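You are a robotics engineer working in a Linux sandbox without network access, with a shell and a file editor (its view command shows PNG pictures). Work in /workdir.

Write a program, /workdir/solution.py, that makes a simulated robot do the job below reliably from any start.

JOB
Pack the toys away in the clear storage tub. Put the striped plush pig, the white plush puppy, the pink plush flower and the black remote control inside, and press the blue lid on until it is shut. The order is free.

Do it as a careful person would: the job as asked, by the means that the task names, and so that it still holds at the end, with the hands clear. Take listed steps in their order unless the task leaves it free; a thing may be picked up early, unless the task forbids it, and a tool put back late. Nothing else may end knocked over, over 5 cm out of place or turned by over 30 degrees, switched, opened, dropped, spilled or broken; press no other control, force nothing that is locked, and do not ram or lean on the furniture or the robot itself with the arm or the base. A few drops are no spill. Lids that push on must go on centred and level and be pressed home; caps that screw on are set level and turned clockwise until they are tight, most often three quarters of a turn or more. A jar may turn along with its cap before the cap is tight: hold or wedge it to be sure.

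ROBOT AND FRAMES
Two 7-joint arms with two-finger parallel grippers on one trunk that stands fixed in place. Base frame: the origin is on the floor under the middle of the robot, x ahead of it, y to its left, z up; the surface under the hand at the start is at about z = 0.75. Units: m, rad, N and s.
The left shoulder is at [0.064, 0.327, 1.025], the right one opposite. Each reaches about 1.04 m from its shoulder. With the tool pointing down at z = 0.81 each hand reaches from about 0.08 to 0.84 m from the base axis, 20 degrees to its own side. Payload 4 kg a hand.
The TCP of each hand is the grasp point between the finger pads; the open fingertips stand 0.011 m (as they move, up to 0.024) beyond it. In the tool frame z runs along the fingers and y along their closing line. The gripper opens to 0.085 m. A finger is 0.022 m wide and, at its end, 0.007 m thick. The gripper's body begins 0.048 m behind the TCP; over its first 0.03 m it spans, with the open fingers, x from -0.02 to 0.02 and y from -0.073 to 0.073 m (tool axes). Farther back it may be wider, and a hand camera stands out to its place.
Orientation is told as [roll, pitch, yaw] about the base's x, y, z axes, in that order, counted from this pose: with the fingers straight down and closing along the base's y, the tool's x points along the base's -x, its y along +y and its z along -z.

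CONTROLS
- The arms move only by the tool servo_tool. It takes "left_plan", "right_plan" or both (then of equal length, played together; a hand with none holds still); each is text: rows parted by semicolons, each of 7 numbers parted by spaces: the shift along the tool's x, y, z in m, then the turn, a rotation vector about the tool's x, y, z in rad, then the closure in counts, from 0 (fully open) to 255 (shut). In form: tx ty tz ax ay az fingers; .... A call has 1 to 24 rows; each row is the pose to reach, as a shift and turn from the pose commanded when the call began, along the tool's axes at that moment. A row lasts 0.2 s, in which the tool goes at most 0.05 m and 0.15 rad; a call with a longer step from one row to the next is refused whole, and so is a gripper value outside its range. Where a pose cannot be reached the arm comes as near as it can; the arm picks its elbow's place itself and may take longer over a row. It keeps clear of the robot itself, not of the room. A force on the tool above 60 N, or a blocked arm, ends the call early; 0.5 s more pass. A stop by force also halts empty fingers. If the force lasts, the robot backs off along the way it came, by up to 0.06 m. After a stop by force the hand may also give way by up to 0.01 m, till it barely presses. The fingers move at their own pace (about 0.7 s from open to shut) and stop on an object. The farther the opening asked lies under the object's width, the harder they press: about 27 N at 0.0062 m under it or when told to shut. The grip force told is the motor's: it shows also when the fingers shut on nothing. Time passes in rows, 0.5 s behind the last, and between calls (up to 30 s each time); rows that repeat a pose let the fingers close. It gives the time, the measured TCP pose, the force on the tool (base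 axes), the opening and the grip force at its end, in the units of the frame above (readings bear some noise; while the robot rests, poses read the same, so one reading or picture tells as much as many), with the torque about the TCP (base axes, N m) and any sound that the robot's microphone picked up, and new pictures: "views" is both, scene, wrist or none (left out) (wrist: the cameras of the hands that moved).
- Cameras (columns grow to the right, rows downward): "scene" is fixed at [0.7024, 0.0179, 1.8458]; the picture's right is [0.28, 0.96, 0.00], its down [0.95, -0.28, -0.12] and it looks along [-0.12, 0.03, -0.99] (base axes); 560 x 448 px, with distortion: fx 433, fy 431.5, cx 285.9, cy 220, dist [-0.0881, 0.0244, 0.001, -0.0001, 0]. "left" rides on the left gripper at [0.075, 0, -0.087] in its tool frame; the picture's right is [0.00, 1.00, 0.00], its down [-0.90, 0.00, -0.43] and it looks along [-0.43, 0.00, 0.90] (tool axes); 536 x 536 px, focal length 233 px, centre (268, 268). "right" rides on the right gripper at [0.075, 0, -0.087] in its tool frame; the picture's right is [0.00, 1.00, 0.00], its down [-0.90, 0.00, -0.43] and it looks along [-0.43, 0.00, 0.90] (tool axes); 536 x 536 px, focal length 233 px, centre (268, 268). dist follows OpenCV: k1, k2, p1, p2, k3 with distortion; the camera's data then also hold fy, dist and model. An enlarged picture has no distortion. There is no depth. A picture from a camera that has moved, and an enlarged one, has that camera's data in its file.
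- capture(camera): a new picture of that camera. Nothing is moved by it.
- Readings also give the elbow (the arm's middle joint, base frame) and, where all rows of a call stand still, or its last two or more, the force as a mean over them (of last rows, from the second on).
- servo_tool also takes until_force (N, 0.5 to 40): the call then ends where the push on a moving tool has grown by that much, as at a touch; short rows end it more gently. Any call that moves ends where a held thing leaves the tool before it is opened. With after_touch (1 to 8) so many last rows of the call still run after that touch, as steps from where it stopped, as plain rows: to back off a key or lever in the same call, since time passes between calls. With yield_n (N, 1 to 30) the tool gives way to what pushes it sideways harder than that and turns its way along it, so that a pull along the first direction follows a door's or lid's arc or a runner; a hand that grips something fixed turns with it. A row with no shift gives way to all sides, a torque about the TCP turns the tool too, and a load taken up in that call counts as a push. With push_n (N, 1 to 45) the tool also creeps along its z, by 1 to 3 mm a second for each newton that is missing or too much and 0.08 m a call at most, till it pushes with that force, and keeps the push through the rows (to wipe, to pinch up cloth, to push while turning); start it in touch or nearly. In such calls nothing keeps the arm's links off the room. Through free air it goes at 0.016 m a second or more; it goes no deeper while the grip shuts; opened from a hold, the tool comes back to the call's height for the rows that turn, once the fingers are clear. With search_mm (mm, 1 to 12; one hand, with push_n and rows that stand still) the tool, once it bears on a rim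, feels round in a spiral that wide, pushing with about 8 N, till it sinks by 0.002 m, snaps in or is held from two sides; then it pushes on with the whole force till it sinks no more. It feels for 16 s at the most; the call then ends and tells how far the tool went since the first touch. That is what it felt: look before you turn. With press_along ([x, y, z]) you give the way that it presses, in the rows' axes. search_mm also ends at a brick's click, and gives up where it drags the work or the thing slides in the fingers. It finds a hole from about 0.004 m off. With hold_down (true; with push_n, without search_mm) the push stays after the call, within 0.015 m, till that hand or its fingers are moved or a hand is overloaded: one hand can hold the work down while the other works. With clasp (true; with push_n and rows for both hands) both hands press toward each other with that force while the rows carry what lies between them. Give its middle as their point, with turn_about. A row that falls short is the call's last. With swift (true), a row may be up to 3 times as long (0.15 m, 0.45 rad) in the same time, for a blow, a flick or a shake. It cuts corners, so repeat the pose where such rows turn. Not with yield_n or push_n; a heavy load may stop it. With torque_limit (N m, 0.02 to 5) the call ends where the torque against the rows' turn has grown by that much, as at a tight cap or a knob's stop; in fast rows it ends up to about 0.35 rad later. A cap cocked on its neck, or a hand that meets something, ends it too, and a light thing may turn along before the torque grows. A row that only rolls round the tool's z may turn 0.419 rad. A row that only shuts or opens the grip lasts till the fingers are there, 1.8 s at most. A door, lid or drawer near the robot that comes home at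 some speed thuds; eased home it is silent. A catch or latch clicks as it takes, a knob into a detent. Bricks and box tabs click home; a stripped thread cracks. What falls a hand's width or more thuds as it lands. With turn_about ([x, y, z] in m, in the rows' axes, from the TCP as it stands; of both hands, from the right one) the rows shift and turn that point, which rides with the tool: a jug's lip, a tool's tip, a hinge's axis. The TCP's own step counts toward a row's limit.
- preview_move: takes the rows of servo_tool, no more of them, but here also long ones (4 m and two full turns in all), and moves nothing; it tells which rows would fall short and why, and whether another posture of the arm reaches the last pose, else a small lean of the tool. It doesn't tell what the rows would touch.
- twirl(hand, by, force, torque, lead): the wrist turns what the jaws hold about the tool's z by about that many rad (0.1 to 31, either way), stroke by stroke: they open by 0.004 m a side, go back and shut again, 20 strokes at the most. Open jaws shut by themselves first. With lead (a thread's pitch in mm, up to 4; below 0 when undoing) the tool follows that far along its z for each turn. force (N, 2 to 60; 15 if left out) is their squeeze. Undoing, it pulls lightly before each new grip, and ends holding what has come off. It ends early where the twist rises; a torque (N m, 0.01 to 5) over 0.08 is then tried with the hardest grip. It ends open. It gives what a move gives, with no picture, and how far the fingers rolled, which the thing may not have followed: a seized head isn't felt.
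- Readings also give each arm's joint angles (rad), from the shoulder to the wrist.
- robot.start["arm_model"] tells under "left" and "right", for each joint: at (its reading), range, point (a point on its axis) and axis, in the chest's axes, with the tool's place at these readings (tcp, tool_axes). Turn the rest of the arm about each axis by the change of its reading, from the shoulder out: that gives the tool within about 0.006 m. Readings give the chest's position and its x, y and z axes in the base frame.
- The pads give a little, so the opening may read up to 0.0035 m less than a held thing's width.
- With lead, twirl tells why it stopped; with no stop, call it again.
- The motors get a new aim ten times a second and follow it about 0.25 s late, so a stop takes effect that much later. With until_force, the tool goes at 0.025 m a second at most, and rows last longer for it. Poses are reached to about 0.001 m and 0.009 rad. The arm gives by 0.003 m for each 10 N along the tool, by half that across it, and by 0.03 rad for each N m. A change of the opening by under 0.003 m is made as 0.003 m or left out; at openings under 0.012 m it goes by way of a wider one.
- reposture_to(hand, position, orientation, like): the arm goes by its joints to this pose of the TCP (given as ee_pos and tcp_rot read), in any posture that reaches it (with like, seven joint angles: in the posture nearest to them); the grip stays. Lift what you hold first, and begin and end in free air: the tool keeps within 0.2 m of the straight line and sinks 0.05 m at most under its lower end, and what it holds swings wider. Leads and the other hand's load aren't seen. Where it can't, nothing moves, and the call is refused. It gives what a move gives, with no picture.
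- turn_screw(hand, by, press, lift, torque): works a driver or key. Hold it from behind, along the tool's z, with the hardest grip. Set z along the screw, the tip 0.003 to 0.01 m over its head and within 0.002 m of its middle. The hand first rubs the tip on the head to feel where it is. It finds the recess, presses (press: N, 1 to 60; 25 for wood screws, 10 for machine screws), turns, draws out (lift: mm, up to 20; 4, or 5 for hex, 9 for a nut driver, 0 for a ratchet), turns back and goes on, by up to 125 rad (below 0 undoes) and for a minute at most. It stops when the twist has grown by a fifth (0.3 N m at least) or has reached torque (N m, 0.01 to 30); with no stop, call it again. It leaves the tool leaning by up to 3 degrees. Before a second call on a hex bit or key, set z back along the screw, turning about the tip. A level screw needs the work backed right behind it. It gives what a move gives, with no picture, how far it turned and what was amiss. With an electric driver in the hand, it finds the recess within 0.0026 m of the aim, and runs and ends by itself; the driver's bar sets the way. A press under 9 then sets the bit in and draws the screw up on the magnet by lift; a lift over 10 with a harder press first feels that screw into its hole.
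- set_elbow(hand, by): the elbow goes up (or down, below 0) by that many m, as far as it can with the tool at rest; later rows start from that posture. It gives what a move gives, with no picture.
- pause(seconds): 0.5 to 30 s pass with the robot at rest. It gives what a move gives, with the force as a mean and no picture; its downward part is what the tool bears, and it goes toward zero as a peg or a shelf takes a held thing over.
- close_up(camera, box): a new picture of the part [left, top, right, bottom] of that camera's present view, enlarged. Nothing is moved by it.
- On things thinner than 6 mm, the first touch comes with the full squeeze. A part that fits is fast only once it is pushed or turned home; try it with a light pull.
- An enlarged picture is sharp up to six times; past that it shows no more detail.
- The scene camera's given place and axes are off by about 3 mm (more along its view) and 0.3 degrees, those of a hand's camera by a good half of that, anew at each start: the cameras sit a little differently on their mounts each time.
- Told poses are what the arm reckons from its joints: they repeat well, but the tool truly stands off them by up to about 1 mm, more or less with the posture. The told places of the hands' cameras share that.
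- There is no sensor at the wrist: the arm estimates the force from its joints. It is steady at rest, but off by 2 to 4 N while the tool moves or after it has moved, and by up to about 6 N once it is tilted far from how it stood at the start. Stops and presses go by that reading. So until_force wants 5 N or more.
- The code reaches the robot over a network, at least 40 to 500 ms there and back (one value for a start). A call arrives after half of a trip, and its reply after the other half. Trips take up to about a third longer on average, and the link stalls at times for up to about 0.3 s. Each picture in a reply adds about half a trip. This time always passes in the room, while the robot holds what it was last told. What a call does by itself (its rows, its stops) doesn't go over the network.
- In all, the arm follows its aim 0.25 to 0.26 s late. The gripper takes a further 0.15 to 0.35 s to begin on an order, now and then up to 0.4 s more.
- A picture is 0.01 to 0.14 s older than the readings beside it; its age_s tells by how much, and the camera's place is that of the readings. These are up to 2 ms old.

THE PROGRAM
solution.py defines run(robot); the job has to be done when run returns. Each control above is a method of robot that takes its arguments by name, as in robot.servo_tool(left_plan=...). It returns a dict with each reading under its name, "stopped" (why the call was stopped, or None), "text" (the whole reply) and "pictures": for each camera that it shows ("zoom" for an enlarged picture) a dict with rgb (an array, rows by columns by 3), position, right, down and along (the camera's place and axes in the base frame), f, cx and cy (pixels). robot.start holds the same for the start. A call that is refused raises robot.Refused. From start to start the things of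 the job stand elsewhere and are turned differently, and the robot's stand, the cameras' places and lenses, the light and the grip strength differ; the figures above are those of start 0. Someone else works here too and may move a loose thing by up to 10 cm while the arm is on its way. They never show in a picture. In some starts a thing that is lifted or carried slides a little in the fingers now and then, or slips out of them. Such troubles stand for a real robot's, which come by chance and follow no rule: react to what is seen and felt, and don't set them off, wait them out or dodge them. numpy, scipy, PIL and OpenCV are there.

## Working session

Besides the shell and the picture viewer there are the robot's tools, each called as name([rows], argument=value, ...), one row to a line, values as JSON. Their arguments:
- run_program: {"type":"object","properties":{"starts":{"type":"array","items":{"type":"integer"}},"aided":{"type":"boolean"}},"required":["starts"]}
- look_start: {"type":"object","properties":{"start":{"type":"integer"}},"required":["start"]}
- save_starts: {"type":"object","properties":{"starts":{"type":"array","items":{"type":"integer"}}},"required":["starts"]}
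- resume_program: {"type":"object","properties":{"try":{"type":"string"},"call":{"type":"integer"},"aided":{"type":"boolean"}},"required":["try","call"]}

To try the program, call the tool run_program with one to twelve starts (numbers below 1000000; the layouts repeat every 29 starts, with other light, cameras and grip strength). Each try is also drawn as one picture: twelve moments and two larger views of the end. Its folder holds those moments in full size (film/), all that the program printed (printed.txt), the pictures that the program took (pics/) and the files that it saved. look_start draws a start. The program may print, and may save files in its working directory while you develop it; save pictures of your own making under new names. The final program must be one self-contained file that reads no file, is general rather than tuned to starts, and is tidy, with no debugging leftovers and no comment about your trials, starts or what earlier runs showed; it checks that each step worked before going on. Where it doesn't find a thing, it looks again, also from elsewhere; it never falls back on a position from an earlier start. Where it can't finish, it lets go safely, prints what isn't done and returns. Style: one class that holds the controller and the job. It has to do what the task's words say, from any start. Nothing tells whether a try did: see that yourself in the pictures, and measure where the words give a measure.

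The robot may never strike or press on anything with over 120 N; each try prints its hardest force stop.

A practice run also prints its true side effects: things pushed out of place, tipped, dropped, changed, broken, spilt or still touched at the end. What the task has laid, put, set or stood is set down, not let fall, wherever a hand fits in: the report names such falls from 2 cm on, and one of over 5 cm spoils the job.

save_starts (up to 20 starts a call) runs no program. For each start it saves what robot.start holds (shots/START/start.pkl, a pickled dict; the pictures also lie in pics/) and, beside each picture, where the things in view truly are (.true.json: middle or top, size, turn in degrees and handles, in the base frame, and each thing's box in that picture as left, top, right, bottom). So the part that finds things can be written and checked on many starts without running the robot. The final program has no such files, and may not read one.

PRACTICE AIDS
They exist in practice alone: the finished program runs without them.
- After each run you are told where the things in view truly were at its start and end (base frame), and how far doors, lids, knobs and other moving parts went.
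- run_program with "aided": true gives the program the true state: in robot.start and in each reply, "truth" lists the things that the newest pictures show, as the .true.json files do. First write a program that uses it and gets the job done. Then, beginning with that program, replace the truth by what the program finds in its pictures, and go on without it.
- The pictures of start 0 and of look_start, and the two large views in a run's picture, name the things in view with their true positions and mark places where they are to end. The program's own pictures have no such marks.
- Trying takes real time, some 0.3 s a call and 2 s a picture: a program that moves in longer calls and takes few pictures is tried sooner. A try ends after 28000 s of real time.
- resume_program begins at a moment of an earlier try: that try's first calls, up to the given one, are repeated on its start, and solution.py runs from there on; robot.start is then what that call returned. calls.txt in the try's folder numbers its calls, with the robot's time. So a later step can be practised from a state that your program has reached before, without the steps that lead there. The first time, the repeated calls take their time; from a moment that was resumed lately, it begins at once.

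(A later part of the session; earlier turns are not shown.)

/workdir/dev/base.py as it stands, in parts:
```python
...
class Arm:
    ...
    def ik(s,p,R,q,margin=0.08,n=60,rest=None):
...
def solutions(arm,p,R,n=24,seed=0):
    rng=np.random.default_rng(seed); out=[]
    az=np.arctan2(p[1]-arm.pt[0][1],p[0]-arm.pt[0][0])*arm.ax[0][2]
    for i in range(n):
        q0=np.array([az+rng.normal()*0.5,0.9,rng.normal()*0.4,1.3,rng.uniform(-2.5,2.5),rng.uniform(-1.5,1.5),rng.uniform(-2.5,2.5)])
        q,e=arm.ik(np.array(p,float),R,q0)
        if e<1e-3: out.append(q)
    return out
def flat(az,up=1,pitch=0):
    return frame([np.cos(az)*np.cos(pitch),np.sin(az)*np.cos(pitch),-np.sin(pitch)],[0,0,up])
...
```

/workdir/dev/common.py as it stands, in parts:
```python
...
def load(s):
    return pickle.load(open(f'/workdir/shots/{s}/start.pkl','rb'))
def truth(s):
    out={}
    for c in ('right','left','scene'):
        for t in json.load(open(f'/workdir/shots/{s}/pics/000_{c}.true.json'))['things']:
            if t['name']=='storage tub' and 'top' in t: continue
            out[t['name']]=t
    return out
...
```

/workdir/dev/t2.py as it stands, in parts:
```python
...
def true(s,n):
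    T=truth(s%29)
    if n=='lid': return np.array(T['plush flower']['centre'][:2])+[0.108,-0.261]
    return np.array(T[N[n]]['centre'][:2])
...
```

```bash
cd /workdir; cat dev/vis.py; cat dev/t2.py; cat dev/common.py; cat dev/mont.py; cat dev/mk.sh
```

```text
import numpy as np, cv2
from base import project
from scipy import fft
WOOD=(112,86,45)
def rounded(half,power,n=96):
    a=np.linspace(0,2*np.pi,n,endpoint=False); c,s=np.cos(a),np.sin(a)
    return np.asarray(half)*np.stack([np.sign(c)*abs(c)**(2/power),np.sign(s)*abs(s)**(2/power)],1)
WHITE,PINK,YELLOW,BROWN,SOOT=(180,180,175),(170,143,151),(160,153,105),(70,52,44),(45,40,25)
LOOKS={
 'puppy':(0.772,1,(0,0,0.6),[(WHITE,0.032,0,0.036,0.048,2,0),(WHITE,-0.04,0,0.043,0.029,3,0)]+[(WHITE,*p) for s in(-1,1) for p in((0.036,s*0.062,0.011,0.02,2,0),(-0.028,s*0.038,0.022,0.011,2,-s*0.6))]),
 'flower':(0.768,5,(1.6,-3,1.6),[(PINK,0,0,0.036,0.036,2,0)]+[(PINK,0.035*np.cos(a),0.035*np.sin(a),0.022,0.022,2,0) for a in np.radians(np.arange(36,360,72))]),
 'pig':(0.785,1,(-0.7,1.1,0.9),[((190,100,110),-0.052,0,0.01,0.013,2,0),(YELLOW,-0.018,0,0.031,0.028,2.4,0),(BROWN,0.026,0,0.025,0.027,2.6,0),(WHITE,0.001,0,0.004,0.03,4,0),(SOOT,-0.006,0,0.0035,0.03,4,0),(SOOT,-0.02,0,0.0035,0.028,4,0)]),
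 'remote':(0.768,1,(1.7,0,-0.3),[((60,60,60),0,0,0.06,0.016,8,0),((200,75,45),-0.036,-0.018,0.007,0.005,2,0),(YELLOW,0.043,0.002,0.007,0.007,2,0)]),
 'lid':(0.757,4,(-0.6,0,0.6),[((26,62,92),0,0,0.1135,0.1135,3.6,0)]),
 'tub':(0.854,4,(-3,0,4),[((125,108,85),0,0,0.1085,0.1085,3.6,0)]),
}
G0=0.08; SIG=0.003
CH=np.array([[1,-1,0],[0,-1,1]],np.float32)
def logs(rgb): return np.log(rgb.astype(np.float32)+12)
def edges(rgb,mix,res):
    s=SIG/res; f=logs(rgb)@np.float32(mix); f=cv2.GaussianBlur(f,(0,0),s)
    g=np.dstack([cv2.Sobel(f,-1,0,1,scale=s/8),cv2.Sobel(f,-1,1,0,scale=s/8)])
    soft=2*cv2.GaussianBlur(g,(0,0),4*s)
    return g/np.sqrt((g*g+soft*soft).sum(2,keepdims=True)+G0**2)
_c={}; DBG=0
def model(name,yaw,res):
    k=(name,round(yaw,4),res)
    if k in _c: return _c[k]
    _,_,mix,parts=LOOKS[name]; r=max(np.hypot(x,y)+np.hypot(a,b) for _,x,y,a,b,_,_ in parts)+0.016
    n=int(r/res); im=np.full((2*n+1,2*n+1,4),(*WOOD,0),np.uint8)
    for col,x,y,a,b,pw,t in parts:
        P=rounded((a,b),pw)@[1,1j]; P=(P*np.exp(1j*t)+x+1j*y)*np.exp(1j*yaw)/res
        cv2.fillPoly(im,[np.int32(np.round((np.stack([P.imag,P.real],1)+n)*16))],(*col,255),cv2.LINE_AA,4)
    t=edges(im[...,:3],mix,res); t=t*(t*t).sum(2,keepdims=True)
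    I,J=np.indices(t.shape[:2])-n; side=(J*np.cos(yaw)-I*np.sin(yaw)>0)[...,None]
    t=[h/np.sqrt((h*h).sum(2)).sum() for h in (t*side,t*~side)]
    m=cv2.erode(im[...,3],np.ones((3,3)))>200
    far=cv2.distanceTransform(np.uint8(im[...,3]<128),cv2.DIST_L2,3)*res; ring=(far>0.006)&(far<0.016)
    _c[k]=t,I[m],J[m],I[ring],J[ring],(logs(cv2.GaussianBlur(im[...,:3],(0,0),0.002/res))@CH.T)[m]; return _c[k]
def plan(pic,z,lo,hi,res):
    X,Y=np.meshgrid(np.arange(lo[0],hi[0],res),np.arange(lo[1],hi[1],res),indexing='ij')
    P=np.dstack([X,Y,np.full_like(X,z)]); uv=project(pic,P).astype(np.float32)
    h,w=pic['rgb'].shape[:2]; D=P-pic['position']
    ok=(uv[...,0]>2)&(uv[...,0]<w-3)&(uv[...,1]>2)&(uv[...,1]<h-3)&(D@pic['along']>0.5*np.linalg.norm(D,axis=2))
    blur=max(0.4,0.4*res*pic['f']/(pic['position'][2]-z))
    return cv2.remap(cv2.GaussianBlur(pic['rgb'],(0,0),blur),uv[...,0],uv[...,1],cv2.INTER_LINEAR,borderMode=cv2.BORDER_REPLICATE),ok
def peaks(pic,name,lo,hi,res=0.003,step=10,K=60):
    z,sym,mix,_=LOOKS[name]
    im,ok=plan(pic,z,lo,hi,res); g=edges(im,mix,res)*ok[...,None]
    n=model(name,0,res)[0][0].shape[0]//2
    shape=[fft.next_fast_len(s+n,True) for s in g.shape[:2]]
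    Fg=fft.rfft2(g,shape,axes=(0,1)); yaws=np.radians(np.arange(0,360/sym,step if sym==1 else 6))
    S=np.array([[fft.irfft2((Fg*fft.rfft2(t[::-1,::-1],shape,axes=(0,1))).sum(2),shape)[n:n+g.shape[0],n:n+g.shape[1]] for t in model(name,y,res)[0]] for y in yaws]); S=np.sqrt(np.maximum(S,0).prod(1))
    A,Y=S.max(0),yaws[S.argmax(0)]
    hue=logs(cv2.GaussianBlur(im,(0,0),0.002/res))@CH.T
    wood=(logs(np.array(WOOD))@CH.T); cast=np.zeros(2); H=hue[ok][::7]-wood
    for _ in range(8):
        w=np.exp(-0.5*(((H-cast)/[0.05,0.08])**2).sum(1)); cast=w@H/(w.sum()+1)
    hue=hue-cast; peaks.cast=cast
    table=((hue[...,1]<-0.12)&(hue.sum(2)<-0.08)&(hue[...,0]>-0.1))|(im.min(2)>170)
    top=np.argwhere((A==cv2.dilate(A,np.ones((9,9))))&(A>0.15)); top=top[np.argsort(-A[tuple(top.T)])[:K]]
    out=[]
    for i,j in top:
        _,I,J,RI,RJ,want=model(name,Y[i,j],res); at=lambda I,J:(np.clip(I+i,0,A.shape[0]-1),np.clip(J+j,0,A.shape[1]-1)); d=hue[at(I,J)]-want
        tol={'tub':0.4,'lid':0.3}.get(name,0.13)
        like=np.exp(-0.5*(d*d).sum(1)/tol**2).mean()*min(1,0.3+table[at(RI,RJ)].mean())
        if DBG and A[i,j]>0.4: print(name,A[i,j],lo[0]+i*res,lo[1]+j*res,np.median(d,0),d.std(0),table[at(RI,RJ)].mean(),cast)
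        out.append((A[i,j]*like,A[i,j],like,lo[0]+i*res,lo[1]+j*res,Y[i,j]))
    return np.array(sorted(out,reverse=True)).reshape(-1,6)
from scipy import optimize, ndimage
def outline(half,power,n=120):
    a=(np.arange(n)+0.5)*2*np.pi/n; c,s=np.cos(a),np.sin(a)
    P=half*(c+1j*s)/(abs(c)**power+abs(s)**power)**(1/power)
    T=np.roll(P,-1)-np.roll(P,1)
    return P,-1j*T/abs(T)
def trace(pic,name,x0,z,half,power,free=False):
    mix=LOOKS[name][2]; res=0.001; lo=np.array(x0[:2])-0.16
    im,ok=plan(pic,z,lo,lo+0.32,res); F=logs(im)@np.float32(mix); v=np.array([*x0[:3],half,power] if free else x0[:3],float)
    for sig in (0.003,0.0012):
        G=cv2.GaussianBlur(F,(0,0),sig/res)
        def sc(v):
            P,N=outline(*(v[3:] if free else (half,power))); r=np.exp(1j*v[2]); P=P*r+v[0]+1j*v[1]; N=N*r*sig
            a,b=[ndimage.map_coordinates(G,[(Q.real-lo[0])/res,(Q.imag-lo[1])/res],order=1) for Q in(P-N,P+N)]
            return np.tanh((a-b)/0.4)
        st=np.diag([sig,sig,sig*10,sig/2,0.2][:len(v)])
        v=optimize.minimize(lambda v:-sc(v).mean(),v,method='Nelder-Mead',options=dict(initial_simplex=np.vstack([v,v+st]),xatol=5e-5,fatol=1e-4)).x
    return v,sc(v).mean()
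from common import *
import vis,os,sys,time
from vis import *
S=sorted(int(s) for s in os.listdir('/workdir/shots'))
N={'puppy':'plush puppy','flower':'plush flower','pig':'striped plush pig','remote':'remote control','tub':'storage tub'}
lo=np.array([0.1,-0.6]);hi=np.array([1.1,0.8]);res=0.003
def true(s,n):
    T=truth(s%29)
    if n=='lid': return np.array(T['plush flower']['centre'][:2])+[0.108,-0.261]
    return np.array(T[N[n]]['centre'][:2])
if __name__=='__main__':
  for n in sys.argv[1:]:
    out=[];t0=time.time()
    for s in S:
        p=load(s)['pictures']['scene']; P=peaks(p,n,lo,hi,res); c=true(s,n)
        d=np.hypot(*(P[:,3:5]-c).T); t=P[d<0.025]; f=P[d>0.07]
        t=t[0] if len(t) else np.r_[0,0,0,c,0]; f=f[0] if len(f) else np.zeros(6)
        out.append([s,*t[:3],*f[:3],*(t[3:5]-c),np.degrees(t[5]),*f[3:5]])
    o=np.array(out); np.set_printoptions(suppress=True,linewidth=150,precision=2)
    print(n,'time %.2f'%((time.time()-t0)/len(S)),'true pct',np.percentile(o[:,1],[0,5,10,25,50,100]),'false',np.percentile(o[:,4],[50,90,100]),'err mm',1e3*np.median(o[:,7:9],0),1e3*o[:,7:9].std(0))
    print(o[np.argsort(o[:,1]-o[:,4])[:5]])
import pickle, json, numpy as np, cv2
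def load(s):
    return pickle.load(open(f'/workdir/shots/{s}/start.pkl','rb'))
def truth(s):
    out={}
    for c in ('right','left','scene'):
        for t in json.load(open(f'/workdir/shots/{s}/pics/000_{c}.true.json'))['things']:
            if t['name']=='storage tub' and 'top' in t: continue
            out[t['name']]=t
    return out
def montage(ims,cols,path,labels=None):
    h=max(i.shape[0] for i in ims); w=max(i.shape[1] for i in ims)
    rows=(len(ims)+cols-1)//cols
    M=np.zeros((rows*h,cols*w,3),np.uint8)
    for k,i in enumerate(ims):
        if i.ndim==2: i=np.dstack([i]*3)
        i=np.ascontiguousarray(i).copy()
        if labels: cv2.putText(i,str(labels[k]),(4,18),0,0.6,(255,255,0),2)
        M[k//cols*h:k//cols*h+i.shape[0],k%cols*w:k%cols*w+i.shape[1]]=i
    cv2.imwrite(path,M[...,::-1])
def loadpic(path):
    p=json.load(open(path[:-4]+'.json'))
    for k in ('position','right','down','along','dist'):
        if k in p: p[k]=np.array(p[k],float)
    p['rgb']=np.ascontiguousarray(cv2.imread(path)[...,::-1]); return p
def ortho(pic,z,x0,x1,y0,y1,res):
    from base import project
    X,Y=np.meshgrid(np.arange(x0,x1,res),np.arange(y0,y1,res),indexing='ij')
    uv=project(pic,np.dstack([X,Y,np.full_like(X,z)])).astype(np.float32)
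    return cv2.remap(pic['rgb'],uv[...,0],uv[...,1],cv2.INTER_CUBIC)
def grid(im,x0,y0,res,step=0.1):
    im=im.copy()
    for x in np.arange(-1,2,step):
        r=int(round((x-x0)/res)); cv2.line(im,(0,r),(im.shape[1],r),(0,255,255),1); cv2.putText(im,'%.2f'%x,(2,r-2),0,0.4,(255,255,0))
    for y in np.arange(-2,2,step):
        c=int(round((y-y0)/res)); cv2.line(im,(c,0),(c,im.shape[0]),(0,255,255),1); cv2.putText(im,'%.2f'%y,(c+2,32),0,0.4,(255,255,0))
    return im
import sys; sys.path.insert(0,'/workdir/dev')
from common import *
out=sys.argv[1]; cols=int(sys.argv[2]); size=int(sys.argv[3]); fs=sys.argv[4:]
ims=[]
for f in fs:
    i=cv2.imread(f)[...,::-1]; k=size/max(i.shape[:2]); ims.append(cv2.resize(i,None,fx=k,fy=k,interpolation=cv2.INTER_AREA if k<1 else cv2.INTER_CUBIC))
montage(ims,cols,out,[f.split('/')[-1][:-4] for f in fs])
#!/bin/bash
cat /workdir/dev/base.py /workdir/dev/m.py "$1" > /workdir/solution.py
```

View /workdir/start0/pics/000_scene.png

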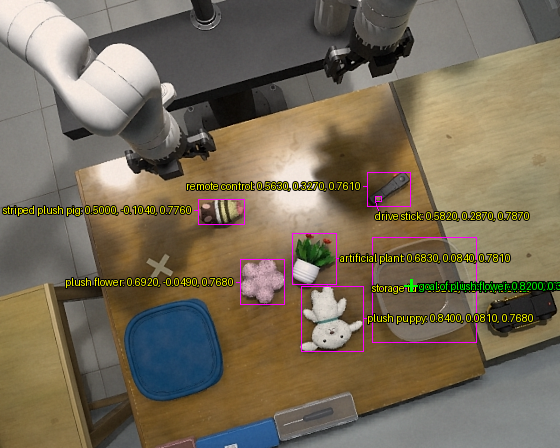

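```bash
cd /workdir; for f in e4 e5 e6 e7 e8 e9 e10 e11 e12; do echo "## $f"; cat dev/$f.py; done; cat solution.py | tail -40
```

```text
## e4
def probe(b,h,xy,R,z0=0.792):
    b.move(h,[xy[0],xy[1],z0],R)
    r=b.move(h,[xy[0],xy[1],0.765],R,step=0.002,until_force=6)
    print('PROBE',np.round(xy,3),round(r[h+'_ee_pos'][2]-0.7735,4),bool(r['stopped']))
    b.move(h,[xy[0],xy[1],z0],R)
def run(robot):
    b=Base(robot)
    repost(b,'left',[0.4,0.4,1.1],rpy(0,0,np.pi/2))
    R=rpy(0,0,-np.pi/2)
    repost(b,'right',[0.6,-0.31,1.0],R)
    b.move('right',[0.5,-0.31,0.80],R,grip=255)
    for y in (-0.40,-0.43,-0.445,-0.455,-0.465,-0.475): probe(b,'right',[0.5,y],R)
    b.move('right',[0.7,-0.31,0.80],R)
    for deg in (-90,-135,135):
        a=np.radians(deg); u=np.array([np.cos(a),np.sin(a)])
        R=rpy(0,0,{-90:-np.pi,-135:-np.pi*1.25,135:-np.pi*0.75}[deg])
        b.move('right',np.r_[np.array([0.8,-0.31])+u*0.1,0.81],R)
        for r in ([0.119,0.115,0.111,0.107,0.103,0.099,0.095] if deg==-90 else np.arange(0.152,0.09,-0.005)):
            print('PROBE r',deg,round(r,3)); probe(b,'right',np.array([0.8,-0.31])+u*(r+0.007),R)
    tr(robot.capture(camera='scene'),'tub lid')
## e5
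def run(robot):
    b=Base(robot)
    p,R=b.pose('right'); R=rpy(0,0,-np.pi/2)
    p[2]=0.769
    for k in range(1,9):
        b.move('right',p+[0,-0.01*k,0],R,step=0.005)
        tr(robot.capture(camera='scene'),'tub lid')
    b.snap('right')
## e6
def run(robot):
    b=Base(robot); b.grip['right']=255
    p,F=b.pose('right')
    F=Rot.from_euler('z',-1,degrees=True).as_matrix()@flat(np.radians(70),-1)
    off=np.array([0.4462-0.45,-0.367+0.235,0]); off=Rot.from_euler('z',-1,degrees=True).apply(off)
    b.move('right',[0.6,-0.2,0.95],F,step=0.03)
    g=np.array([0.82,0.31,0.95])+off
    b.move('right',g,F,step=0.03)
    print(b.last['text'])
    tr(robot.capture(camera='scene'),'tub lid','storage tub')
    b.move('left',[0.5,0.42,0.95],rpy(0,0,np.pi/2))
    L=flat(np.radians(-20),1,0.25)
    b.move('left',[0.6,0.40,0.86],rpy(0,-1.25,0)@Rot.from_euler('z',-1.57).as_matrix())
    zoom(b,'left',[0.82,0.31,0.93],110)
    b.move('right',g-[0,0,0.075],F,step=0.03)
    zoom(b,'left',[0.82,0.31,0.86],110)
    zoom(b,'scene',[0.82,0.31,0.86],70)
    tr(robot.capture(camera='scene'),'tub lid','storage tub')
    b.move('right',g-[0,0,0.105],F,step=0.002,until_force=5)
    tr(robot.capture(camera='scene'),'tub lid','storage tub')
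    zoom(b,'left',[0.82,0.31,0.86],110)
    zoom(b,'right',[0.82,0.31,0.86],200)
## e7
def run(robot):
    b=Base(robot); b.grip['right']=255
    b.last=robot.pause(seconds=0.5)
    b.move('left',[0.6,0.36,0.96],rpy(0,-1.25,0)@Rot.from_euler('z',-1.57).as_matrix())
    R=rpy(0,-0.3,0)@Rot.from_euler('z',-1.57).as_matrix()
    b.move('left',[0.815,0.39,0.92],R,grip=255)
    b.move('left',[0.815,0.39,0.89],R)
    b.move('left',[0.815,0.39,0.86],R,step=0.002,until_force=5)
    b.last=robot.servo_tool(left_plan=b.txt([np.r_[R.T@[0,0,-0.0015],0,0,0,255]]*3)); print(b.last['left_contact_force'])
    p,F=b.pose('right')
    b.move('right',p+[0,0,0.004],F,grip=200)
    tr(robot.capture(camera='scene'),'tub lid','storage tub')
    b.move('right',p+[0,0,0.004]-F[:,2]*0.03,F,step=0.004); print(extra(b.last))
    tr(robot.capture(camera='scene'),'tub lid','storage tub')
    zoom(b,'right',[0.82,0.31,0.86],200)
    b.move('left',[0.815,0.39,0.90],R)
    tr(robot.capture(camera='scene'),'tub lid','storage tub')
    b.move('left',[0.815,0.31,0.90],R)
    b.move('left',[0.815,0.31,0.89],R)
    b.move('left',[0.815,0.31,0.86],R,step=0.002,until_force=5)
    for k in range(14):
        p,_=b.pose('left')
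        b.last=robot.servo_tool(left_plan=b.txt([np.r_[R.T@[0,0,-0.001],0,0,0,255]]*3))
        print(b.last['left_ee_pos'],b.last['left_contact_force'],extra(b.last))
        tr(robot.capture(camera='scene'),'tub lid')
    b.move('left',[0.815,0.31,0.95],R)
    tr(robot.capture(camera='scene'),'tub lid','storage tub')
    zoom(b,'scene',[0.82,0.31,0.86],70)
    zoom(b,'right',[0.82,0.31,0.86],200)
## e8
def run(robot):
    b=Base(robot); b.grip['right']=200; b.grip['left']=255
    b.last=robot.pause(seconds=0.5)
    R=rpy(0,-0.3,0)@Rot.from_euler('z',-1.57).as_matrix()
    b.move('left',[0.815,0.31,0.89],R)
    b.move('left',[0.815,0.31,0.86],R,step=0.002,until_force=5)
    for f in (15,20,25,30,35,40,45):
        b.last=robot.servo_tool(left_plan=b.txt([np.r_[0,0,0,0,0,0,255]]*10),push_n=f,press_along=list(R.T@[0,0,-1.0]))
        print(f,b.last['left_ee_pos'],b.last['left_contact_force'],extra(b.last), [k for k in b.last if not k.startswith(('left_','right_'))])
        tr(robot.capture(camera='scene'),'tub lid')
    b.move('left',[0.815,0.31,0.95],R)
    tr(robot.capture(camera='scene'),'tub lid','storage tub')
    zoom(b,'right',[0.82,0.31,0.86],200)
## e9
def run(robot):
    b=Base(robot); b.grip['right']=195; b.grip['left']=255
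    b.last=robot.pause(seconds=0.5)
    p,R=b.pose('left')
    if p[0]>0.75:
        b.last=robot.servo_tool(left_plan=b.txt([np.r_[R.T@[0,0,0.045],0,0,0,255]]))
        b.move('left',[0.72,0.39,1.0],R)
    r=robot.capture(camera='scene'); c=np.array([t for t in r['truth'] if t['name']=='tub lid'][0]['centre'])
    F=flat(np.radians(70),-1); d=F[:,2]; g=c+[-0.01,-0.116,0]-d*0.020
    b.move('right',g-d*0.04,F,grip=170)
    b.move('right',g,F,step=0.005)
    b.close('right',255)
    for k in (0.015,):
        b.move('right',g+[0,0,k],F,step=0.003)
        tr(robot.capture(camera='scene'),'tub lid','storage tub')
## e10
def tilt(yaw,t,az):
    return Rot.from_rotvec(-t*np.array([-np.sin(az),np.cos(az),0])).as_matrix()@rpy(0,0,yaw)
def run(robot):
    b=Base(robot)
    repost(b,'left',[0.4,0.3,1.05],rpy(0,0,np.pi/2))
    repost(b,'right',[0.35,-0.45,1.1],rpy(0,0,-np.pi/2))
    for name,c,yaw,t,z in (('striped plush pig',[0.5,-0.104],np.radians(75),0,0.775),('plush flower',[0.692,-0.049],np.radians(70),0.25,0.772),('plush puppy',[0.80,0.083],np.radians(180),0.4,0.772)):
        R=tilt(yaw,t,np.arctan2(c[1]-0.33,c[0]-0.06)); g=np.r_[c,z]
        repost(b,'left',g-R[:,2]*0.16,R)
        zoom(b,'scene',g,40)
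        zoom(b,'left',g,90)
        b.move('left',g-R[:,2]*0.07,R,grip=0)
        b.move('left',g,R,step=0.01,until_force=8)
        b.snap('left')
        for k in (100,150,200,255): b.close('left',k)
        b.snap('left')
        b.move('left',g+[0,0,0.1],R,step=0.02)
        b.snap('left')
        tr(robot.capture(camera='scene'),name)
        b.move('left',g+[0,0,0.003],R,step=0.02)
        b.close('left',0)
        b.move('left',g-R[:,2]*0.16,R)
        tr(robot.capture(camera='scene'),name)
## e11
START=2
def run(robot):
    b=B2(robot)
    b.swing('right',[0.2,-0.65,1.1],tool(-1.2))
    b.swing('left',[0.2,0.7,1.1],tool(1.2))
    r=robot.capture(camera='scene'); b.sc=r['pictures']['scene']
    tub=T(r,'storage tub'); c=np.array(tub['centre']); az=np.arctan2(c[1]-0.335,c[0]-0.06)
    a=az+wrap(np.radians(tub['yaw'])-az,np.pi/2); U=np.array([np.cos(a),np.sin(a),0]); V=np.array([-U[1],U[0],0])
    rem=T(r,'remote control'); p=np.array(rem['centre']); az=np.arctan2(p[1]-0.335,p[0]-0.06)
    h=az+wrap(np.radians(rem['yaw'])-az,np.pi)
    z=b.pick(p,h,0.3,w0=0.065,w=0.032)
    b.put(c-0.037*V,0.753+z+0.002,a,0.3,-0.2,130)
    b.look(c)
    h=np.radians(-38)
    p=np.array(T(r,'plush flower')['centre'])+0.012*np.array([np.cos(h),np.sin(h),0])
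    z=b.pick(p,h,0.3)
    b.put(c+0.02*V+0.012*U,0.753+z+0.008,a,0.3,0.15,20)
    b.look(c)
    p=np.array(T(r,'striped plush pig')['centre'])
    z=b.pick(p,np.radians(-105),0.2)
    b.put(c+0.048*V-0.025*U,0.753+z+0.034,a,0.3,0.25,70)
    b.look(c)
    p=np.array(T(r,'plush puppy')['centre'])+[-0.03,0,0]
    z=b.pick(p,0,0.4)
    b.put(c-0.02*V-0.02*U,0.753+z+0.04,a,0.5,0,70)
    b.swing('left',[0.2,0.7,1.1],tool(1.2))
    b.look(c)
## e12
START=2
def run(robot):
    b=B2(robot)
    b.swing('right',[0.2,-0.65,1.1],tool(-1.2))
    b.swing('left',[0.2,0.7,1.1],tool(1.2))
    r=robot.capture(camera='scene'); b.sc=r['pictures']['scene']
    tub=T(r,'storage tub'); c=np.array(tub['centre']); az=np.arctan2(c[1]-0.335,c[0]-0.06)
    a=az+wrap(np.radians(tub['yaw'])-az,np.pi/2); U=np.array([np.cos(a),np.sin(a),0]); V=np.array([-U[1],U[0],0])
    rem=T(r,'remote control'); p=np.array(rem['centre']); az=np.arctan2(p[1]-0.335,p[0]-0.06)
    h=az+wrap(np.radians(rem['yaw'])-az,np.pi)
    z=b.pick(p,h,0.3,w0=0.065,w=0.032)
    b.put(c-0.037*V,0.753+z+0.002,a,0.3,-0.2,130)
    h=np.radians(-38); f=np.array(T(r,'plush flower')['centre'])
    for w in (0.06,0.05,0.04,0.05):
        p=f+0.012*np.array([np.cos(h),np.sin(h),0])
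        z=b.pick(p,h,0.3,w=w,full=False)
        print('W',w,T(robot.capture(camera='left'),'plush flower'),b.last['left_finger_force'])
        b.move('left',np.r_[p[:2],0.75+z+0.003],step=0.03); b.close('left',0); b.move('left',np.r_[p[:2],0.93])
        t=T(robot.capture(camera='left'),'plush flower'); print('  after',t); f=np.array(t['centre'])
    z=b.pick(f+0.012*np.array([np.cos(h),np.sin(h),0]),h,0.3,w=0.05,full=False)
    b.put(c+0.02*V+0.012*U,0.753+z+0.008,a,0.3,0.15,20)
    b.look(c)
    p=np.array(T(r,'striped plush pig')['centre'])
    z=b.pick(p,np.radians(-105),0.2)
    b.put(c-0.04*V-0.028*U,0.753+z+0.028,a,0.3,-0.25,70)
    b.look(c)
    p=np.array(T(r,'plush puppy')['centre'])+[-0.025,0,0]
    z=b.pick(p,0,0.4)
    b.put(c+0.02*V-0.02*U,0.753+z+0.038,a,0.5,0,70)
    b.swing('left',[0.2,0.7,1.1],tool(1.2))
    b.look(c)
        R=tool(h,t,r); g=np.r_[c[:2],z]
        s.swing('left',np.r_[g[:2]-R[:2,2]*0.05,0.97],R)
        s.move('left',np.r_[g[:2],0.90],R)
        s.move('left',g,R,step=0.012,until_force=force)
        s.snap('left')
        s.close('left',g1)
        p=s.pose('left')[0]
        s.move('left',p-R[:,2]*0.05,R,step=0.015)
        s.move('left',np.r_[g[:2]-R[:2,2]*0.15,0.98],R,step=0.03)
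START=2
def run(robot):
    b=B2(robot)
    b.swing('right',[0.2,-0.65,1.1],tool(-1.2))
    b.swing('left',[0.2,0.7,1.1],tool(1.2))
    r=robot.capture(camera='scene'); b.sc=r['pictures']['scene']
    tub=T(r,'storage tub'); c=np.array(tub['centre']); az=np.arctan2(c[1]-0.335,c[0]-0.06)
    a=az+wrap(np.radians(tub['yaw'])-az,np.pi/2); U=np.array([np.cos(a),np.sin(a),0]); V=np.array([-U[1],U[0],0])
    rem=T(r,'remote control'); p=np.array(rem['centre']); az=np.arctan2(p[1]-0.335,p[0]-0.06)
    h=az+wrap(np.radians(rem['yaw'])-az,np.pi)
    z=b.pick(p,h,0.3,w0=0.065,w=0.032)
    b.put(c-0.037*V,0.753+z+0.002,a,0.3,-0.2,130)
    h=np.radians(-38); f=np.array(T(r,'plush flower')['centre'])
    for w in (0.06,0.05,0.04,0.05):
        p=f+0.012*np.array([np.cos(h),np.sin(h),0])
        z=b.pick(p,h,0.3,w=w,full=False)
        print('W',w,T(robot.capture(camera='left'),'plush flower'),b.last['left_finger_force'])
        b.move('left',np.r_[p[:2],0.75+z+0.003],step=0.03); b.close('left',0); b.move('left',np.r_[p[:2],0.93])
        t=T(robot.capture(camera='left'),'plush flower'); print('  after',t); f=np.array(t['centre'])
    z=b.pick(f+0.012*np.array([np.cos(h),np.sin(h),0]),h,0.3,w=0.05,full=False)
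    b.put(c+0.02*V+0.012*U,0.753+z+0.008,a,0.3,0.15,20)
    b.look(c)
    p=np.array(T(r,'striped plush pig')['centre'])
    z=b.pick(p,np.radians(-105),0.2)
    b.put(c-0.04*V-0.028*U,0.753+z+0.028,a,0.3,-0.25,70)
    b.look(c)
    p=np.array(T(r,'plush puppy')['centre'])+[-0.025,0,0]
    z=b.pick(p,0,0.4)
    b.put(c+0.02*V-0.02*U,0.753+z+0.038,a,0.5,0,70)
    b.swing('left',[0.2,0.7,1.1],tool(1.2))
    b.look(c)
```

```bash
cd /workdir; python -c "
import sys; sys.path.insert(0,'dev')
from common import *
for s in range(20):
    T=truth(s)
    print(s,'tub',T['storage tub']['centre'][:2],T['storage tub'].get('yaw'),'rem',T['remote control']['centre'][:2],T['remote control'].get('yaw'),'flower',T['plush flower']['centre'][:2])
print(json.load(open('shots/0/pics/000_scene.true.json')))
"
```

```text
0 tub [0.82, 0.31] -90.0 rem [0.563, 0.327] -70.0 flower [0.692, -0.049]
1 tub [0.728, 0.341] 175.0 rem [0.48, 0.247] 73.0 flower [0.642, -0.049]
2 tub [0.612, 0.297] 93.0 rem [0.396, 0.365] -2.0 flower [0.642, -0.049]
3 tub [0.677, 0.37] 69.0 rem [0.352, -0.008] -169.0 flower [0.642, -0.049]
4 tub [0.595, 0.482] -65.0 rem [0.353, 0.207] -168.0 flower [0.642, -0.049]
5 tub [0.539, 0.351] -150.0 rem [0.269, 0.191] -3.0 flower [0.592, -0.049]
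6 tub [0.617, 0.409] 2.0 rem [0.316, 0.191] 4.0 flower [0.642, -0.049]
7 tub [0.589, 0.372] 28.0 rem [0.336, 0.385] -87.0 flower [0.592, -0.049]
8 tub [0.698, 0.371] -154.0 rem [0.469, 0.166] 34.0 flower [0.692, -0.099]
9 tub [0.756, 0.496] 5.0 rem [0.324, 0.026] 112.0 flower [0.692, 0.001]
10 tub [0.792, 0.284] 5.0 rem [0.413, -0.038] 18.0 flower [0.592, -0.099]
11 tub [0.61, 0.368] 82.0 rem [0.37, 0.127] 104.0 flower [0.592, 0.001]
12 tub [0.636, 0.429] -164.0 rem [0.458, 0.076] -112.0 flower [0.692, 0.001]
13 tub [0.643, 0.338] 113.0 rem [0.269, 0.042] 82.0 flower [0.642, -0.049]
14 tub [0.681, 0.457] -4.0 rem [0.414, 0.236] 113.0 flower [0.692, -0.049]
15 tub [0.528, 0.325] -16.0 rem [0.208, -0.013] 72.0 flower [0.592, -0.099]
16 tub [0.702, 0.309] -172.0 rem [0.505, 0.324] 5.0 flower [0.642, -0.099]
17 tub [0.685, 0.509] 148.0 rem [0.322, -0.014] 114.0 flower [0.642, -0.049]
18 tub [0.61, 0.406] -64.0 rem [0.263, 0.26] -82.0 flower [0.642, -0.049]
19 tub [0.563, 0.36] 140.0 rem [0.364, -0.024] -148.0 flower [0.642, -0.099]
{'time_s': 0.0, 'things': [{'name': 'remote control', 'centre': [0.563, 0.327, 0.761], 'size': [0.12, 0.032, 0.023], 'yaw': -70.0, 'tilt': 0, 'foot_top_z': [0.75, 0.773], 'box': [367, 172, 410, 206]}, {'name': 'storage tub', 'top': [0.82, 0.31, 0.753], 'size': [0.148, 0.148], 'yaw': -90.0}, {'name': 'striped plush pig', 'centre': [0.5, -0.104, 0.776], 'corners': [[0.525, -0.071, 0.776], [0.496, -0.049, 0.767], [0.477, -0.141, 0.777], [0.506, -0.153, 0.785]], 'top_z': 0.803, 'box': [198, 199, 244, 224]}, {'name': 'storage tub', 'centre': [0.82, 0.31, 0.802], 'size': [0.217, 0.217, 0.104], 'yaw': -90.0, 'tilt': 0, 'foot_top_z': [0.75, 0.854], 'box': [372, 237, 476, 342]}, {'name': 'plush puppy', 'centre': [0.84, 0.081, 0.768], 'corners': [[0.888, 0.116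, 0.777], [0.764, 0.112, 0.761], [0.762, 0.06, 0.76], [0.884, 0.039, 0.776]], 'top_z': 0.794, 'box': [301, 286, 363, 351]}, {'name': 'plush flower', 'centre': [0.692, -0.049, 0.768], 'corners': [[0.75, -0.055, 0.769], [0.701, 0.006, 0.769], [0.644, -0.068, 0.768], [0.696, -0.102, 0.765]], 'top_z': 0.786, 'box': [240, 259, 284, 304]}, {'name': 'drive stick', 'centre': [0.582, 0.287, 0.787], 'moves': 'turns', 'axis': [0.94, 0.34, 0.0], 'pivot': [0.582, 0.287, 0.771], 'now': -0.0, 'shut_open': [0.0, 25.0], 'box': [375, 196, 381, 201]}, {'name': 'light button', 'centre': [0.533, 0.354, 0.764], 'moves': 'slides', 'axis': [0.94, 0.34, 0.0], 'now': -0.0, 'shut_open': [0.0, 0.003]}, {'name': 'artificial plant', 'centre': [0.683, 0.084, 0.781], 'size': [0.114, 0.075, 0.114], 'yaw': -129.0, 'tilt': 88, 'foot_top_z': [0.727, 0.834], 'box': [292, 233, 336, 284]}]}
```

```bash
cd /workdir; for f in e2 e3; do echo "## $f"; cat dev/$f.py; done; python -c "
import sys; sys.path.insert(0,'dev')
from common import *
from base import *
s=load(15)
for h in ('left','right'):
    a=Arm(s,h); print(h,a.lim.round(2).tolist(),a.ax[0].round(2),a.pt[:2].round(3).tolist(), a.at)
print({k:(v if k!='rgb' else v.shape) for k,v in s['pictures']['left'].items()})
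"; ls runs/021_start2/pics/*.png | head -30; cat runs/005_start0/calls.txt | cut -c1-150 | head -30
```

```text
## e2
def run(robot):
    b=Base(robot)
    repost(b,'left',[0.4,0.4,1.1],rpy(0,0,np.pi/2))
    R=rpy(0,0,-np.pi/2)
    repost(b,'right',[0.6,-0.31,1.0],R)
    b.move('right',[0.62,-0.31,0.85],R,grip=255)
    for x in [0.66,0.676,0.68,0.684,0.688,0.692,0.696,0.70,0.704,0.708,0.712,0.716,0.72,0.724,0.73,0.75]:
        b.move('right',[x,-0.31,0.795],R)
        r=b.move('right',[x,-0.31,0.76],R,step=0.0016,until_force=6)
        print('PROBE   ',x,r['right_ee_pos'],r['right_contact_force'])
        b.move('right',[x,-0.31,0.795],R)
    print(r['text'])
    b.move('right',[0.70,-0.31,0.82],R,grip=130)
    b.snap('right')
    b.move('right',[0.70,-0.31,0.785],R)
    b.move('right',[0.70,-0.31,0.76],R,step=0.0016,until_force=6)
    p,_=b.pose('right')
    b.move('right',p+[0,0,0.003],R)
    b.close('right',255)
    b.snap('right')
    b.move('right',p+[0,0,0.02],R,step=0.004)
    b.snap('right')
    b.move('right',p+[0,0,0.12],R,step=0.01)
    b.snap('right')
    r=robot.capture(camera='scene')
    for t in r['truth']:
        if 'lid' in t['name']: print(t)
## e3
def run(robot):
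    b=Base(robot)
    repost(b,'left',[0.4,0.4,1.1],rpy(0,0,np.pi/2))
    R=rpy(0,0,-np.pi/2)
    repost(b,'right',[0.6,-0.31,1.0],R)
    b.move('right',[0.77,-0.31,0.80],R,grip=0)
    b.move('right',[0.77,-0.31,0.78],R)
    b.move('right',[0.77,-0.31,0.755],R,step=0.002,until_force=6)
    p,_=b.pose('right')
    b.move('right',p+[0,0,-0.002],R)
    b.move('right',p+[-0.16,0,-0.002],R,step=0.015)
    tr(robot.capture(camera='scene'),'tub lid')
    b.move('right',p+[-0.35,0,-0.002],R,step=0.015)
    b.move('right',p+[-0.35,-0.085,-0.002],R,step=0.015)
    b.move('right',p+[-0.35,-0.085,0.1],R)
    r=robot.capture(camera='scene'); tr(r,'tub lid')
    c=np.array([t for t in r['truth'] if t['name']=='tub lid'][0]['centre'])
    az=np.radians(70); F=flat(az,-1); d=F[:,2]
    g=np.array([c[0],c[1]-0.1165,0.7525])-d*0.006
    b.move('right',[0.4,-0.5,0.95],R)
    repost2(b,'right',g-d*0.05+[0,0,0.15],F,[-1.06,1.53,-0.06,1.22,-0.89,1.78,1.23])
    b.move('right',g-d*0.05,F)
    b.snap('right')
    b.move('right',g,F,grip=130,step=0.01)
    b.snap('right')
    b.close('right',255)
    b.snap('right')
    b.move('right',g+[0,0,0.03],F,step=0.01)
    b.snap('right')
    b.move('right',g+[0,0.1,0.15],F,step=0.02)
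    b.snap('right')
    tr(robot.capture(camera='scene'),'tub lid')
    print(b.last['text'])
left [[-3.05, 3.05], [-2.2, 2.2], [-3.05, 3.05], [0.03, 2.53], [-3.05, 3.05], [-2.04, 2.04], [-3.05, 3.05]] [ 0.  0. -1.] [[0.06, 0.33, 0.896], [0.064, 0.327, 1.025]] [ 2.25427 -0.62692  1.4584   1.45752  0.62256  1.72404  2.4302 ]
right [[-3.05, 3.05], [-2.2, 2.2], [-3.05, 3.05], [0.03, 2.53], [-3.05, 3.05], [-2.04, 2.04], [-3.05, 3.05]] [0. 0. 1.] [[0.06, -0.33, 0.896], [0.063, -0.334, 1.025]] [ 6.50660e-01  1.59700e-01  5.93000e-03  1.29486e+00 -2.44000e-03
  1.68721e+00  2.49774e+00]
{'position': array([0.3774, 0.3028, 1.1999]), 'right': array([-0.003 ,  1.    , -0.0095]), 'down': array([0.9036, 0.0068, 0.4283]), 'along': array([ 0.4284, -0.0073, -0.9036]), 'f': 233.3, 'cx': 268.0, 'cy': 268.0, 'age_s': 0.04, 'rgb': (536, 536, 3)}
runs/021_start2/pics/000_left.png
runs/021_start2/pics/000_right.png
runs/021_start2/pics/000_scene.png
runs/021_start2/pics/005_scene.png
runs/021_start2/pics/010_left.png
runs/021_start2/pics/014_left.png
runs/021_start2/pics/020_left.png
runs/021_start2/pics/025_zoom.png
runs/021_start2/pics/030_left.png
runs/021_start2/pics/034_left.png
runs/021_start2/pics/040_left.png
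runs/021_start2/pics/045_zoom.png
runs/021_start2/pics/050_left.png
runs/021_start2/pics/054_left.png
runs/021_start2/pics/059_left.png
runs/021_start2/pics/065_zoom.png
runs/021_start2/pics/070_left.png
runs/021_start2/pics/074_left.png
runs/021_start2/pics/079_left.png
runs/021_start2/pics/085_zoom.png
1 6.9 s reposture_to
2 10.3 s reposture_to
3 12.2 s servo_tool
4 13.1 s servo_tool
5 15.5 s servo_tool
6 16.3 s servo_tool
7 19.2 s servo_tool
8 19.3 s capture
9 22.6 s servo_tool
10 24.5 s servo_tool
11 25.6 s servo_tool
12 25.7 s capture
13 27.2 s servo_tool
14 30.7 s reposture_to
15 32.2 s servo_tool
16 32.3 s capture
17 34.0 s servo_tool
18 34.2 s capture
19 35.9 s servo_tool
20 36.0 s capture
21 37.4 s servo_tool
22 37.5 s capture
23 39.8 s servo_tool
24 40.0 s capture
25 40.2 s capture
```

```bash
cd /workdir; python dev/mont.py v/a.png 3 520 shots/15/pics/000_scene.png shots/15/pics/000_left.png shots/15/pics/000_right.png $(ls runs/021_start2/pics/*left.png | sed -n '2p;4p;8p')
```

```text
(no output)
```

View /workdir/v/a.png

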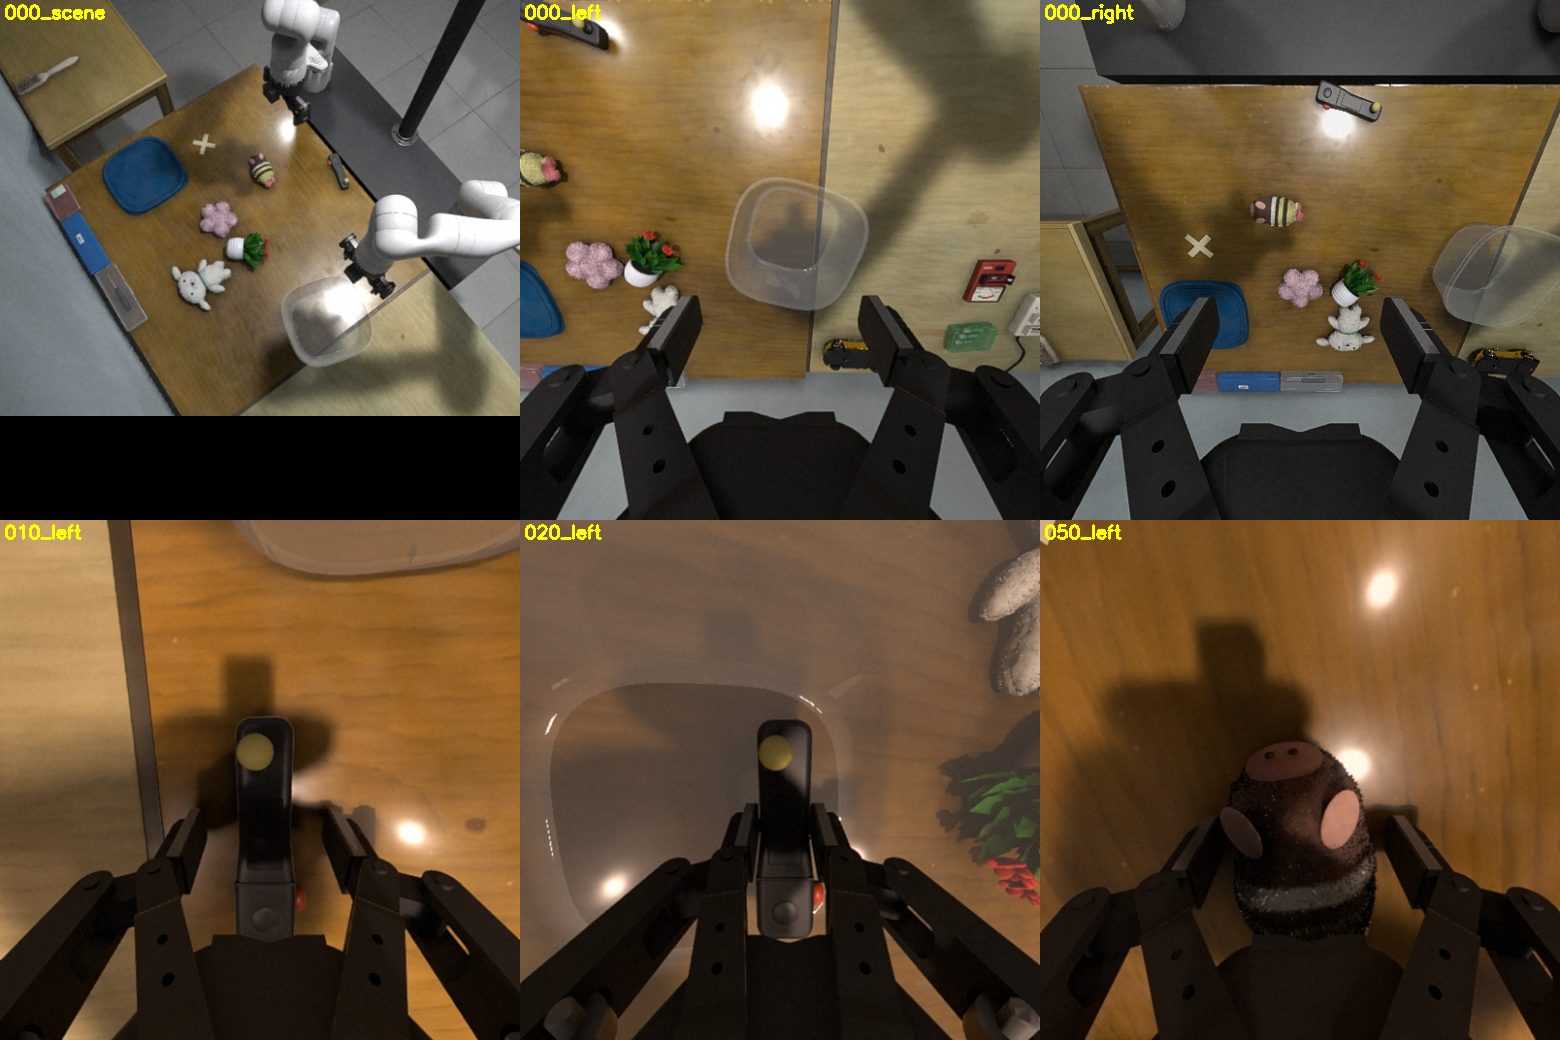

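```bash
cd /workdir; ls runs/021_start2/pics | head -8; cat > dev/t6.py <<'E'
from common import *
from base import *
np.set_printoptions(precision=2,suppress=True,linewidth=160)
a=Arm(load(0),'right'); S=a.pt[1]
for up in (1,-1):
  G=np.radians(75); g=np.array([0.41,-0.50,0.755])
  sols=solutions(a,g,flat(G,up),60)
  sols=[q for q in sols if abs(q[2])<0.5 and q[1]>0]
  for flip in (1,-1):
    c=[q for q in sols if q[5]*flip>0]
    q0=min(c,key=lambda q:abs(q[2])); print('up',up,'flip',flip,q0)
    for tub in ((0.82,0.31),(0.756,0.496),(0.528,0.325),(0.595,0.482)):
        az=np.arctan2(tub[1]-S[1],tub[0]-S[0]); out=[]
        for d in range(-60,61,10):
            A=az+np.radians(d); e=np.r_[np.array(tub)-0.14*np.array([np.cos(A),np.sin(A)]),0.87]; q=q0; ok=True
            for t in np.linspace(0,1,25):
                p=g+(e-g)*t; p[2]=0.9 if 0<t<1 else p[2]
                q,err=a.ik(p,flat(G+(A-G)*t,up),q)
                if err>1e-3: ok=False;break
            out.append('%d:%s'%(d,'%.1f/%.1f/%.1f'%(q[2],q[4],q[6]) if ok else '-'))
        print('  ',tub,' '.join(out))
E
cd dev; python t6.py
```

```text
000_left.json
000_left.png
000_right.json
000_right.png
000_scene.json
000_scene.png
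005_scene.json
005_scene.png
up 1 flip 1 [-1.05  1.52 -0.    1.23 -0.82  1.84 -1.86]
   (0.82, 0.31) -60:- -50:- -40:-1.6/-3.0/-0.2 -30:-1.5/-3.0/-0.2 -20:-1.4/-3.0/-0.3 -10:- 0:-0.7/-2.9/-1.0 10:-0.6/-2.6/-1.3 20:-0.5/-2.2/-1.7 30:-0.4/-1.7/-2.2 40:-0.3/-1.4/-2.7 50:- 60:-
   (0.756, 0.496) -60:- -50:- -40:- -30:- -20:-1.4/-3.0/-0.3 -10:- 0:-0.7/-2.9/-1.0 10:-0.6/-2.5/-1.4 20:-0.6/-1.9/-2.1 30:- 40:- 50:- 60:-
   (0.528, 0.325) -60:- -50:- -40:- -30:- -20:- -10:- 0:- 10:-0.7/-2.5/-0.9 20:-0.6/-2.2/-1.2 30:-0.6/-1.8/-1.6 40:-0.5/-1.5/-2.0 50:-0.4/-1.3/-2.3 60:-0.4/-1.2/-2.7
   (0.595, 0.482) -60:- -50:- -40:- -30:- -20:- -10:-1.2/-3.0/-0.4 0:-0.8/-2.9/-0.9 10:-0.7/-2.6/-1.1 20:-0.7/-2.1/-1.6 30:-0.5/-1.7/-2.1 40:-0.4/-1.4/-2.6 50:- 60:-
up 1 flip -1 [-1.02  1.52  0.05  1.22  2.29 -1.87  1.31]
   (0.82, 0.31) -60:- -50:- -40:-1.1/-0.3/2.8 -30:-1.0/-0.3/2.7 -20:-0.9/-0.2/2.5 -10:-0.7/-0.0/2.3 0:-0.6/0.2/2.1 10:-0.5/0.5/1.8 20:-0.5/1.0/1.4 30:-0.4/1.4/1.0 40:-0.3/1.7/0.4 50:- 60:-
   (0.756, 0.496) -60:- -50:- -40:- -30:- -20:-0.9/-0.2/2.6 -10:-0.7/-0.1/2.3 0:-0.6/0.2/2.1 10:-0.6/0.7/1.7 20:-0.5/1.2/1.1 30:- 40:- 50:- 60:-
   (0.528, 0.325) -60:- -50:- -40:- -30:- -20:- -10:- 0:- 10:-0.7/0.6/2.2 20:-0.6/0.9/1.9 30:-0.5/1.3/1.5 40:-0.4/1.6/1.2 50:-0.4/1.8/0.8 60:-0.3/1.9/0.5
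   (0.595, 0.482) -60:- -50:- -40:- -30:- -20:- -10:-0.9/0.1/2.5 0:-0.8/0.2/2.2 10:-0.7/0.6/1.9 20:-0.6/1.0/1.6 30:-0.5/1.4/1.1 40:-0.4/1.7/0.6 50:- 60:-
up -1 flip 1 [-1.03  1.52  0.04  1.23 -0.85  1.87  1.3 ]
   (0.82, 0.31) -60:- -50:- -40:- -30:- -20:- -10:- 0:-0.6/-2.9/2.1 10:-0.6/-2.6/1.8 20:-0.5/-2.2/1.4 30:-0.4/-1.8/1.0 40:-0.3/-1.5/0.4 50:- 60:-
   (0.756, 0.496) -60:- -50:- -40:- -30:- -20:-1.4/-3.0/2.8 -10:- 0:-0.7/-2.9/2.1 10:-0.6/-2.5/1.7 20:-0.5/-1.9/1.1 30:- 40:- 50:- 60:-
   (0.528, 0.325) -60:- -50:- -40:- -30:- -20:- -10:- 0:- 10:-0.7/-2.6/2.2 20:-0.6/-2.2/1.9 30:-0.5/-1.9/1.5 40:-0.4/-1.5/1.2 50:-0.4/-1.3/0.8 60:-0.3/-1.2/0.5
   (0.595, 0.482) -60:- -50:- -40:- -30:- -20:- -10:-1.2/-3.0/2.7 0:-0.8/-2.9/2.2 10:-0.7/-2.6/2.0 20:-0.6/-2.2/1.6 30:-0.5/-1.7/1.1 40:-0.4/-1.4/0.6 50:- 60:-
up -1 flip -1 [-1.07  1.52 -0.04  1.22  2.35 -1.82 -1.88]
   (0.82, 0.31) -60:- -50:- -40:-1.2/-0.2/-0.3 -30:-1.1/-0.2/-0.4 -20:-0.9/-0.1/-0.6 -10:-0.8/0.0/-0.8 0:-0.7/0.2/-1.0 10:-0.6/0.6/-1.3 20:-0.6/1.0/-1.7 30:-0.5/1.5/-2.2 40:-0.3/1.7/-2.7 50:- 60:-
   (0.756, 0.496) -60:- -50:- -40:- -30:- -20:-1.0/-0.1/-0.5 -10:-0.8/-0.0/-0.7 0:-0.7/0.3/-1.0 10:-0.7/0.7/-1.4 20:-0.6/1.3/-2.1 30:- 40:- 50:- 60:-
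   (0.528, 0.325) -60:- -50:- -40:- -30:- -20:- -10:- 0:- 10:-0.8/0.6/-0.9 20:-0.7/0.9/-1.2 30:-0.6/1.3/-1.6 40:-0.5/1.7/-2.0 50:-0.5/1.9/-2.3 60:-0.4/2.0/-2.7
   (0.595, 0.482) -60:- -50:- -40:- -30:- -20:- -10:-1.0/0.1/-0.6 0:-0.8/0.3/-0.8 10:-0.8/0.6/-1.1 20:-0.7/1.0/-1.5 30:-0.6/1.5/-2.1 40:-0.4/1.8/-2.6 50:- 60:-
```

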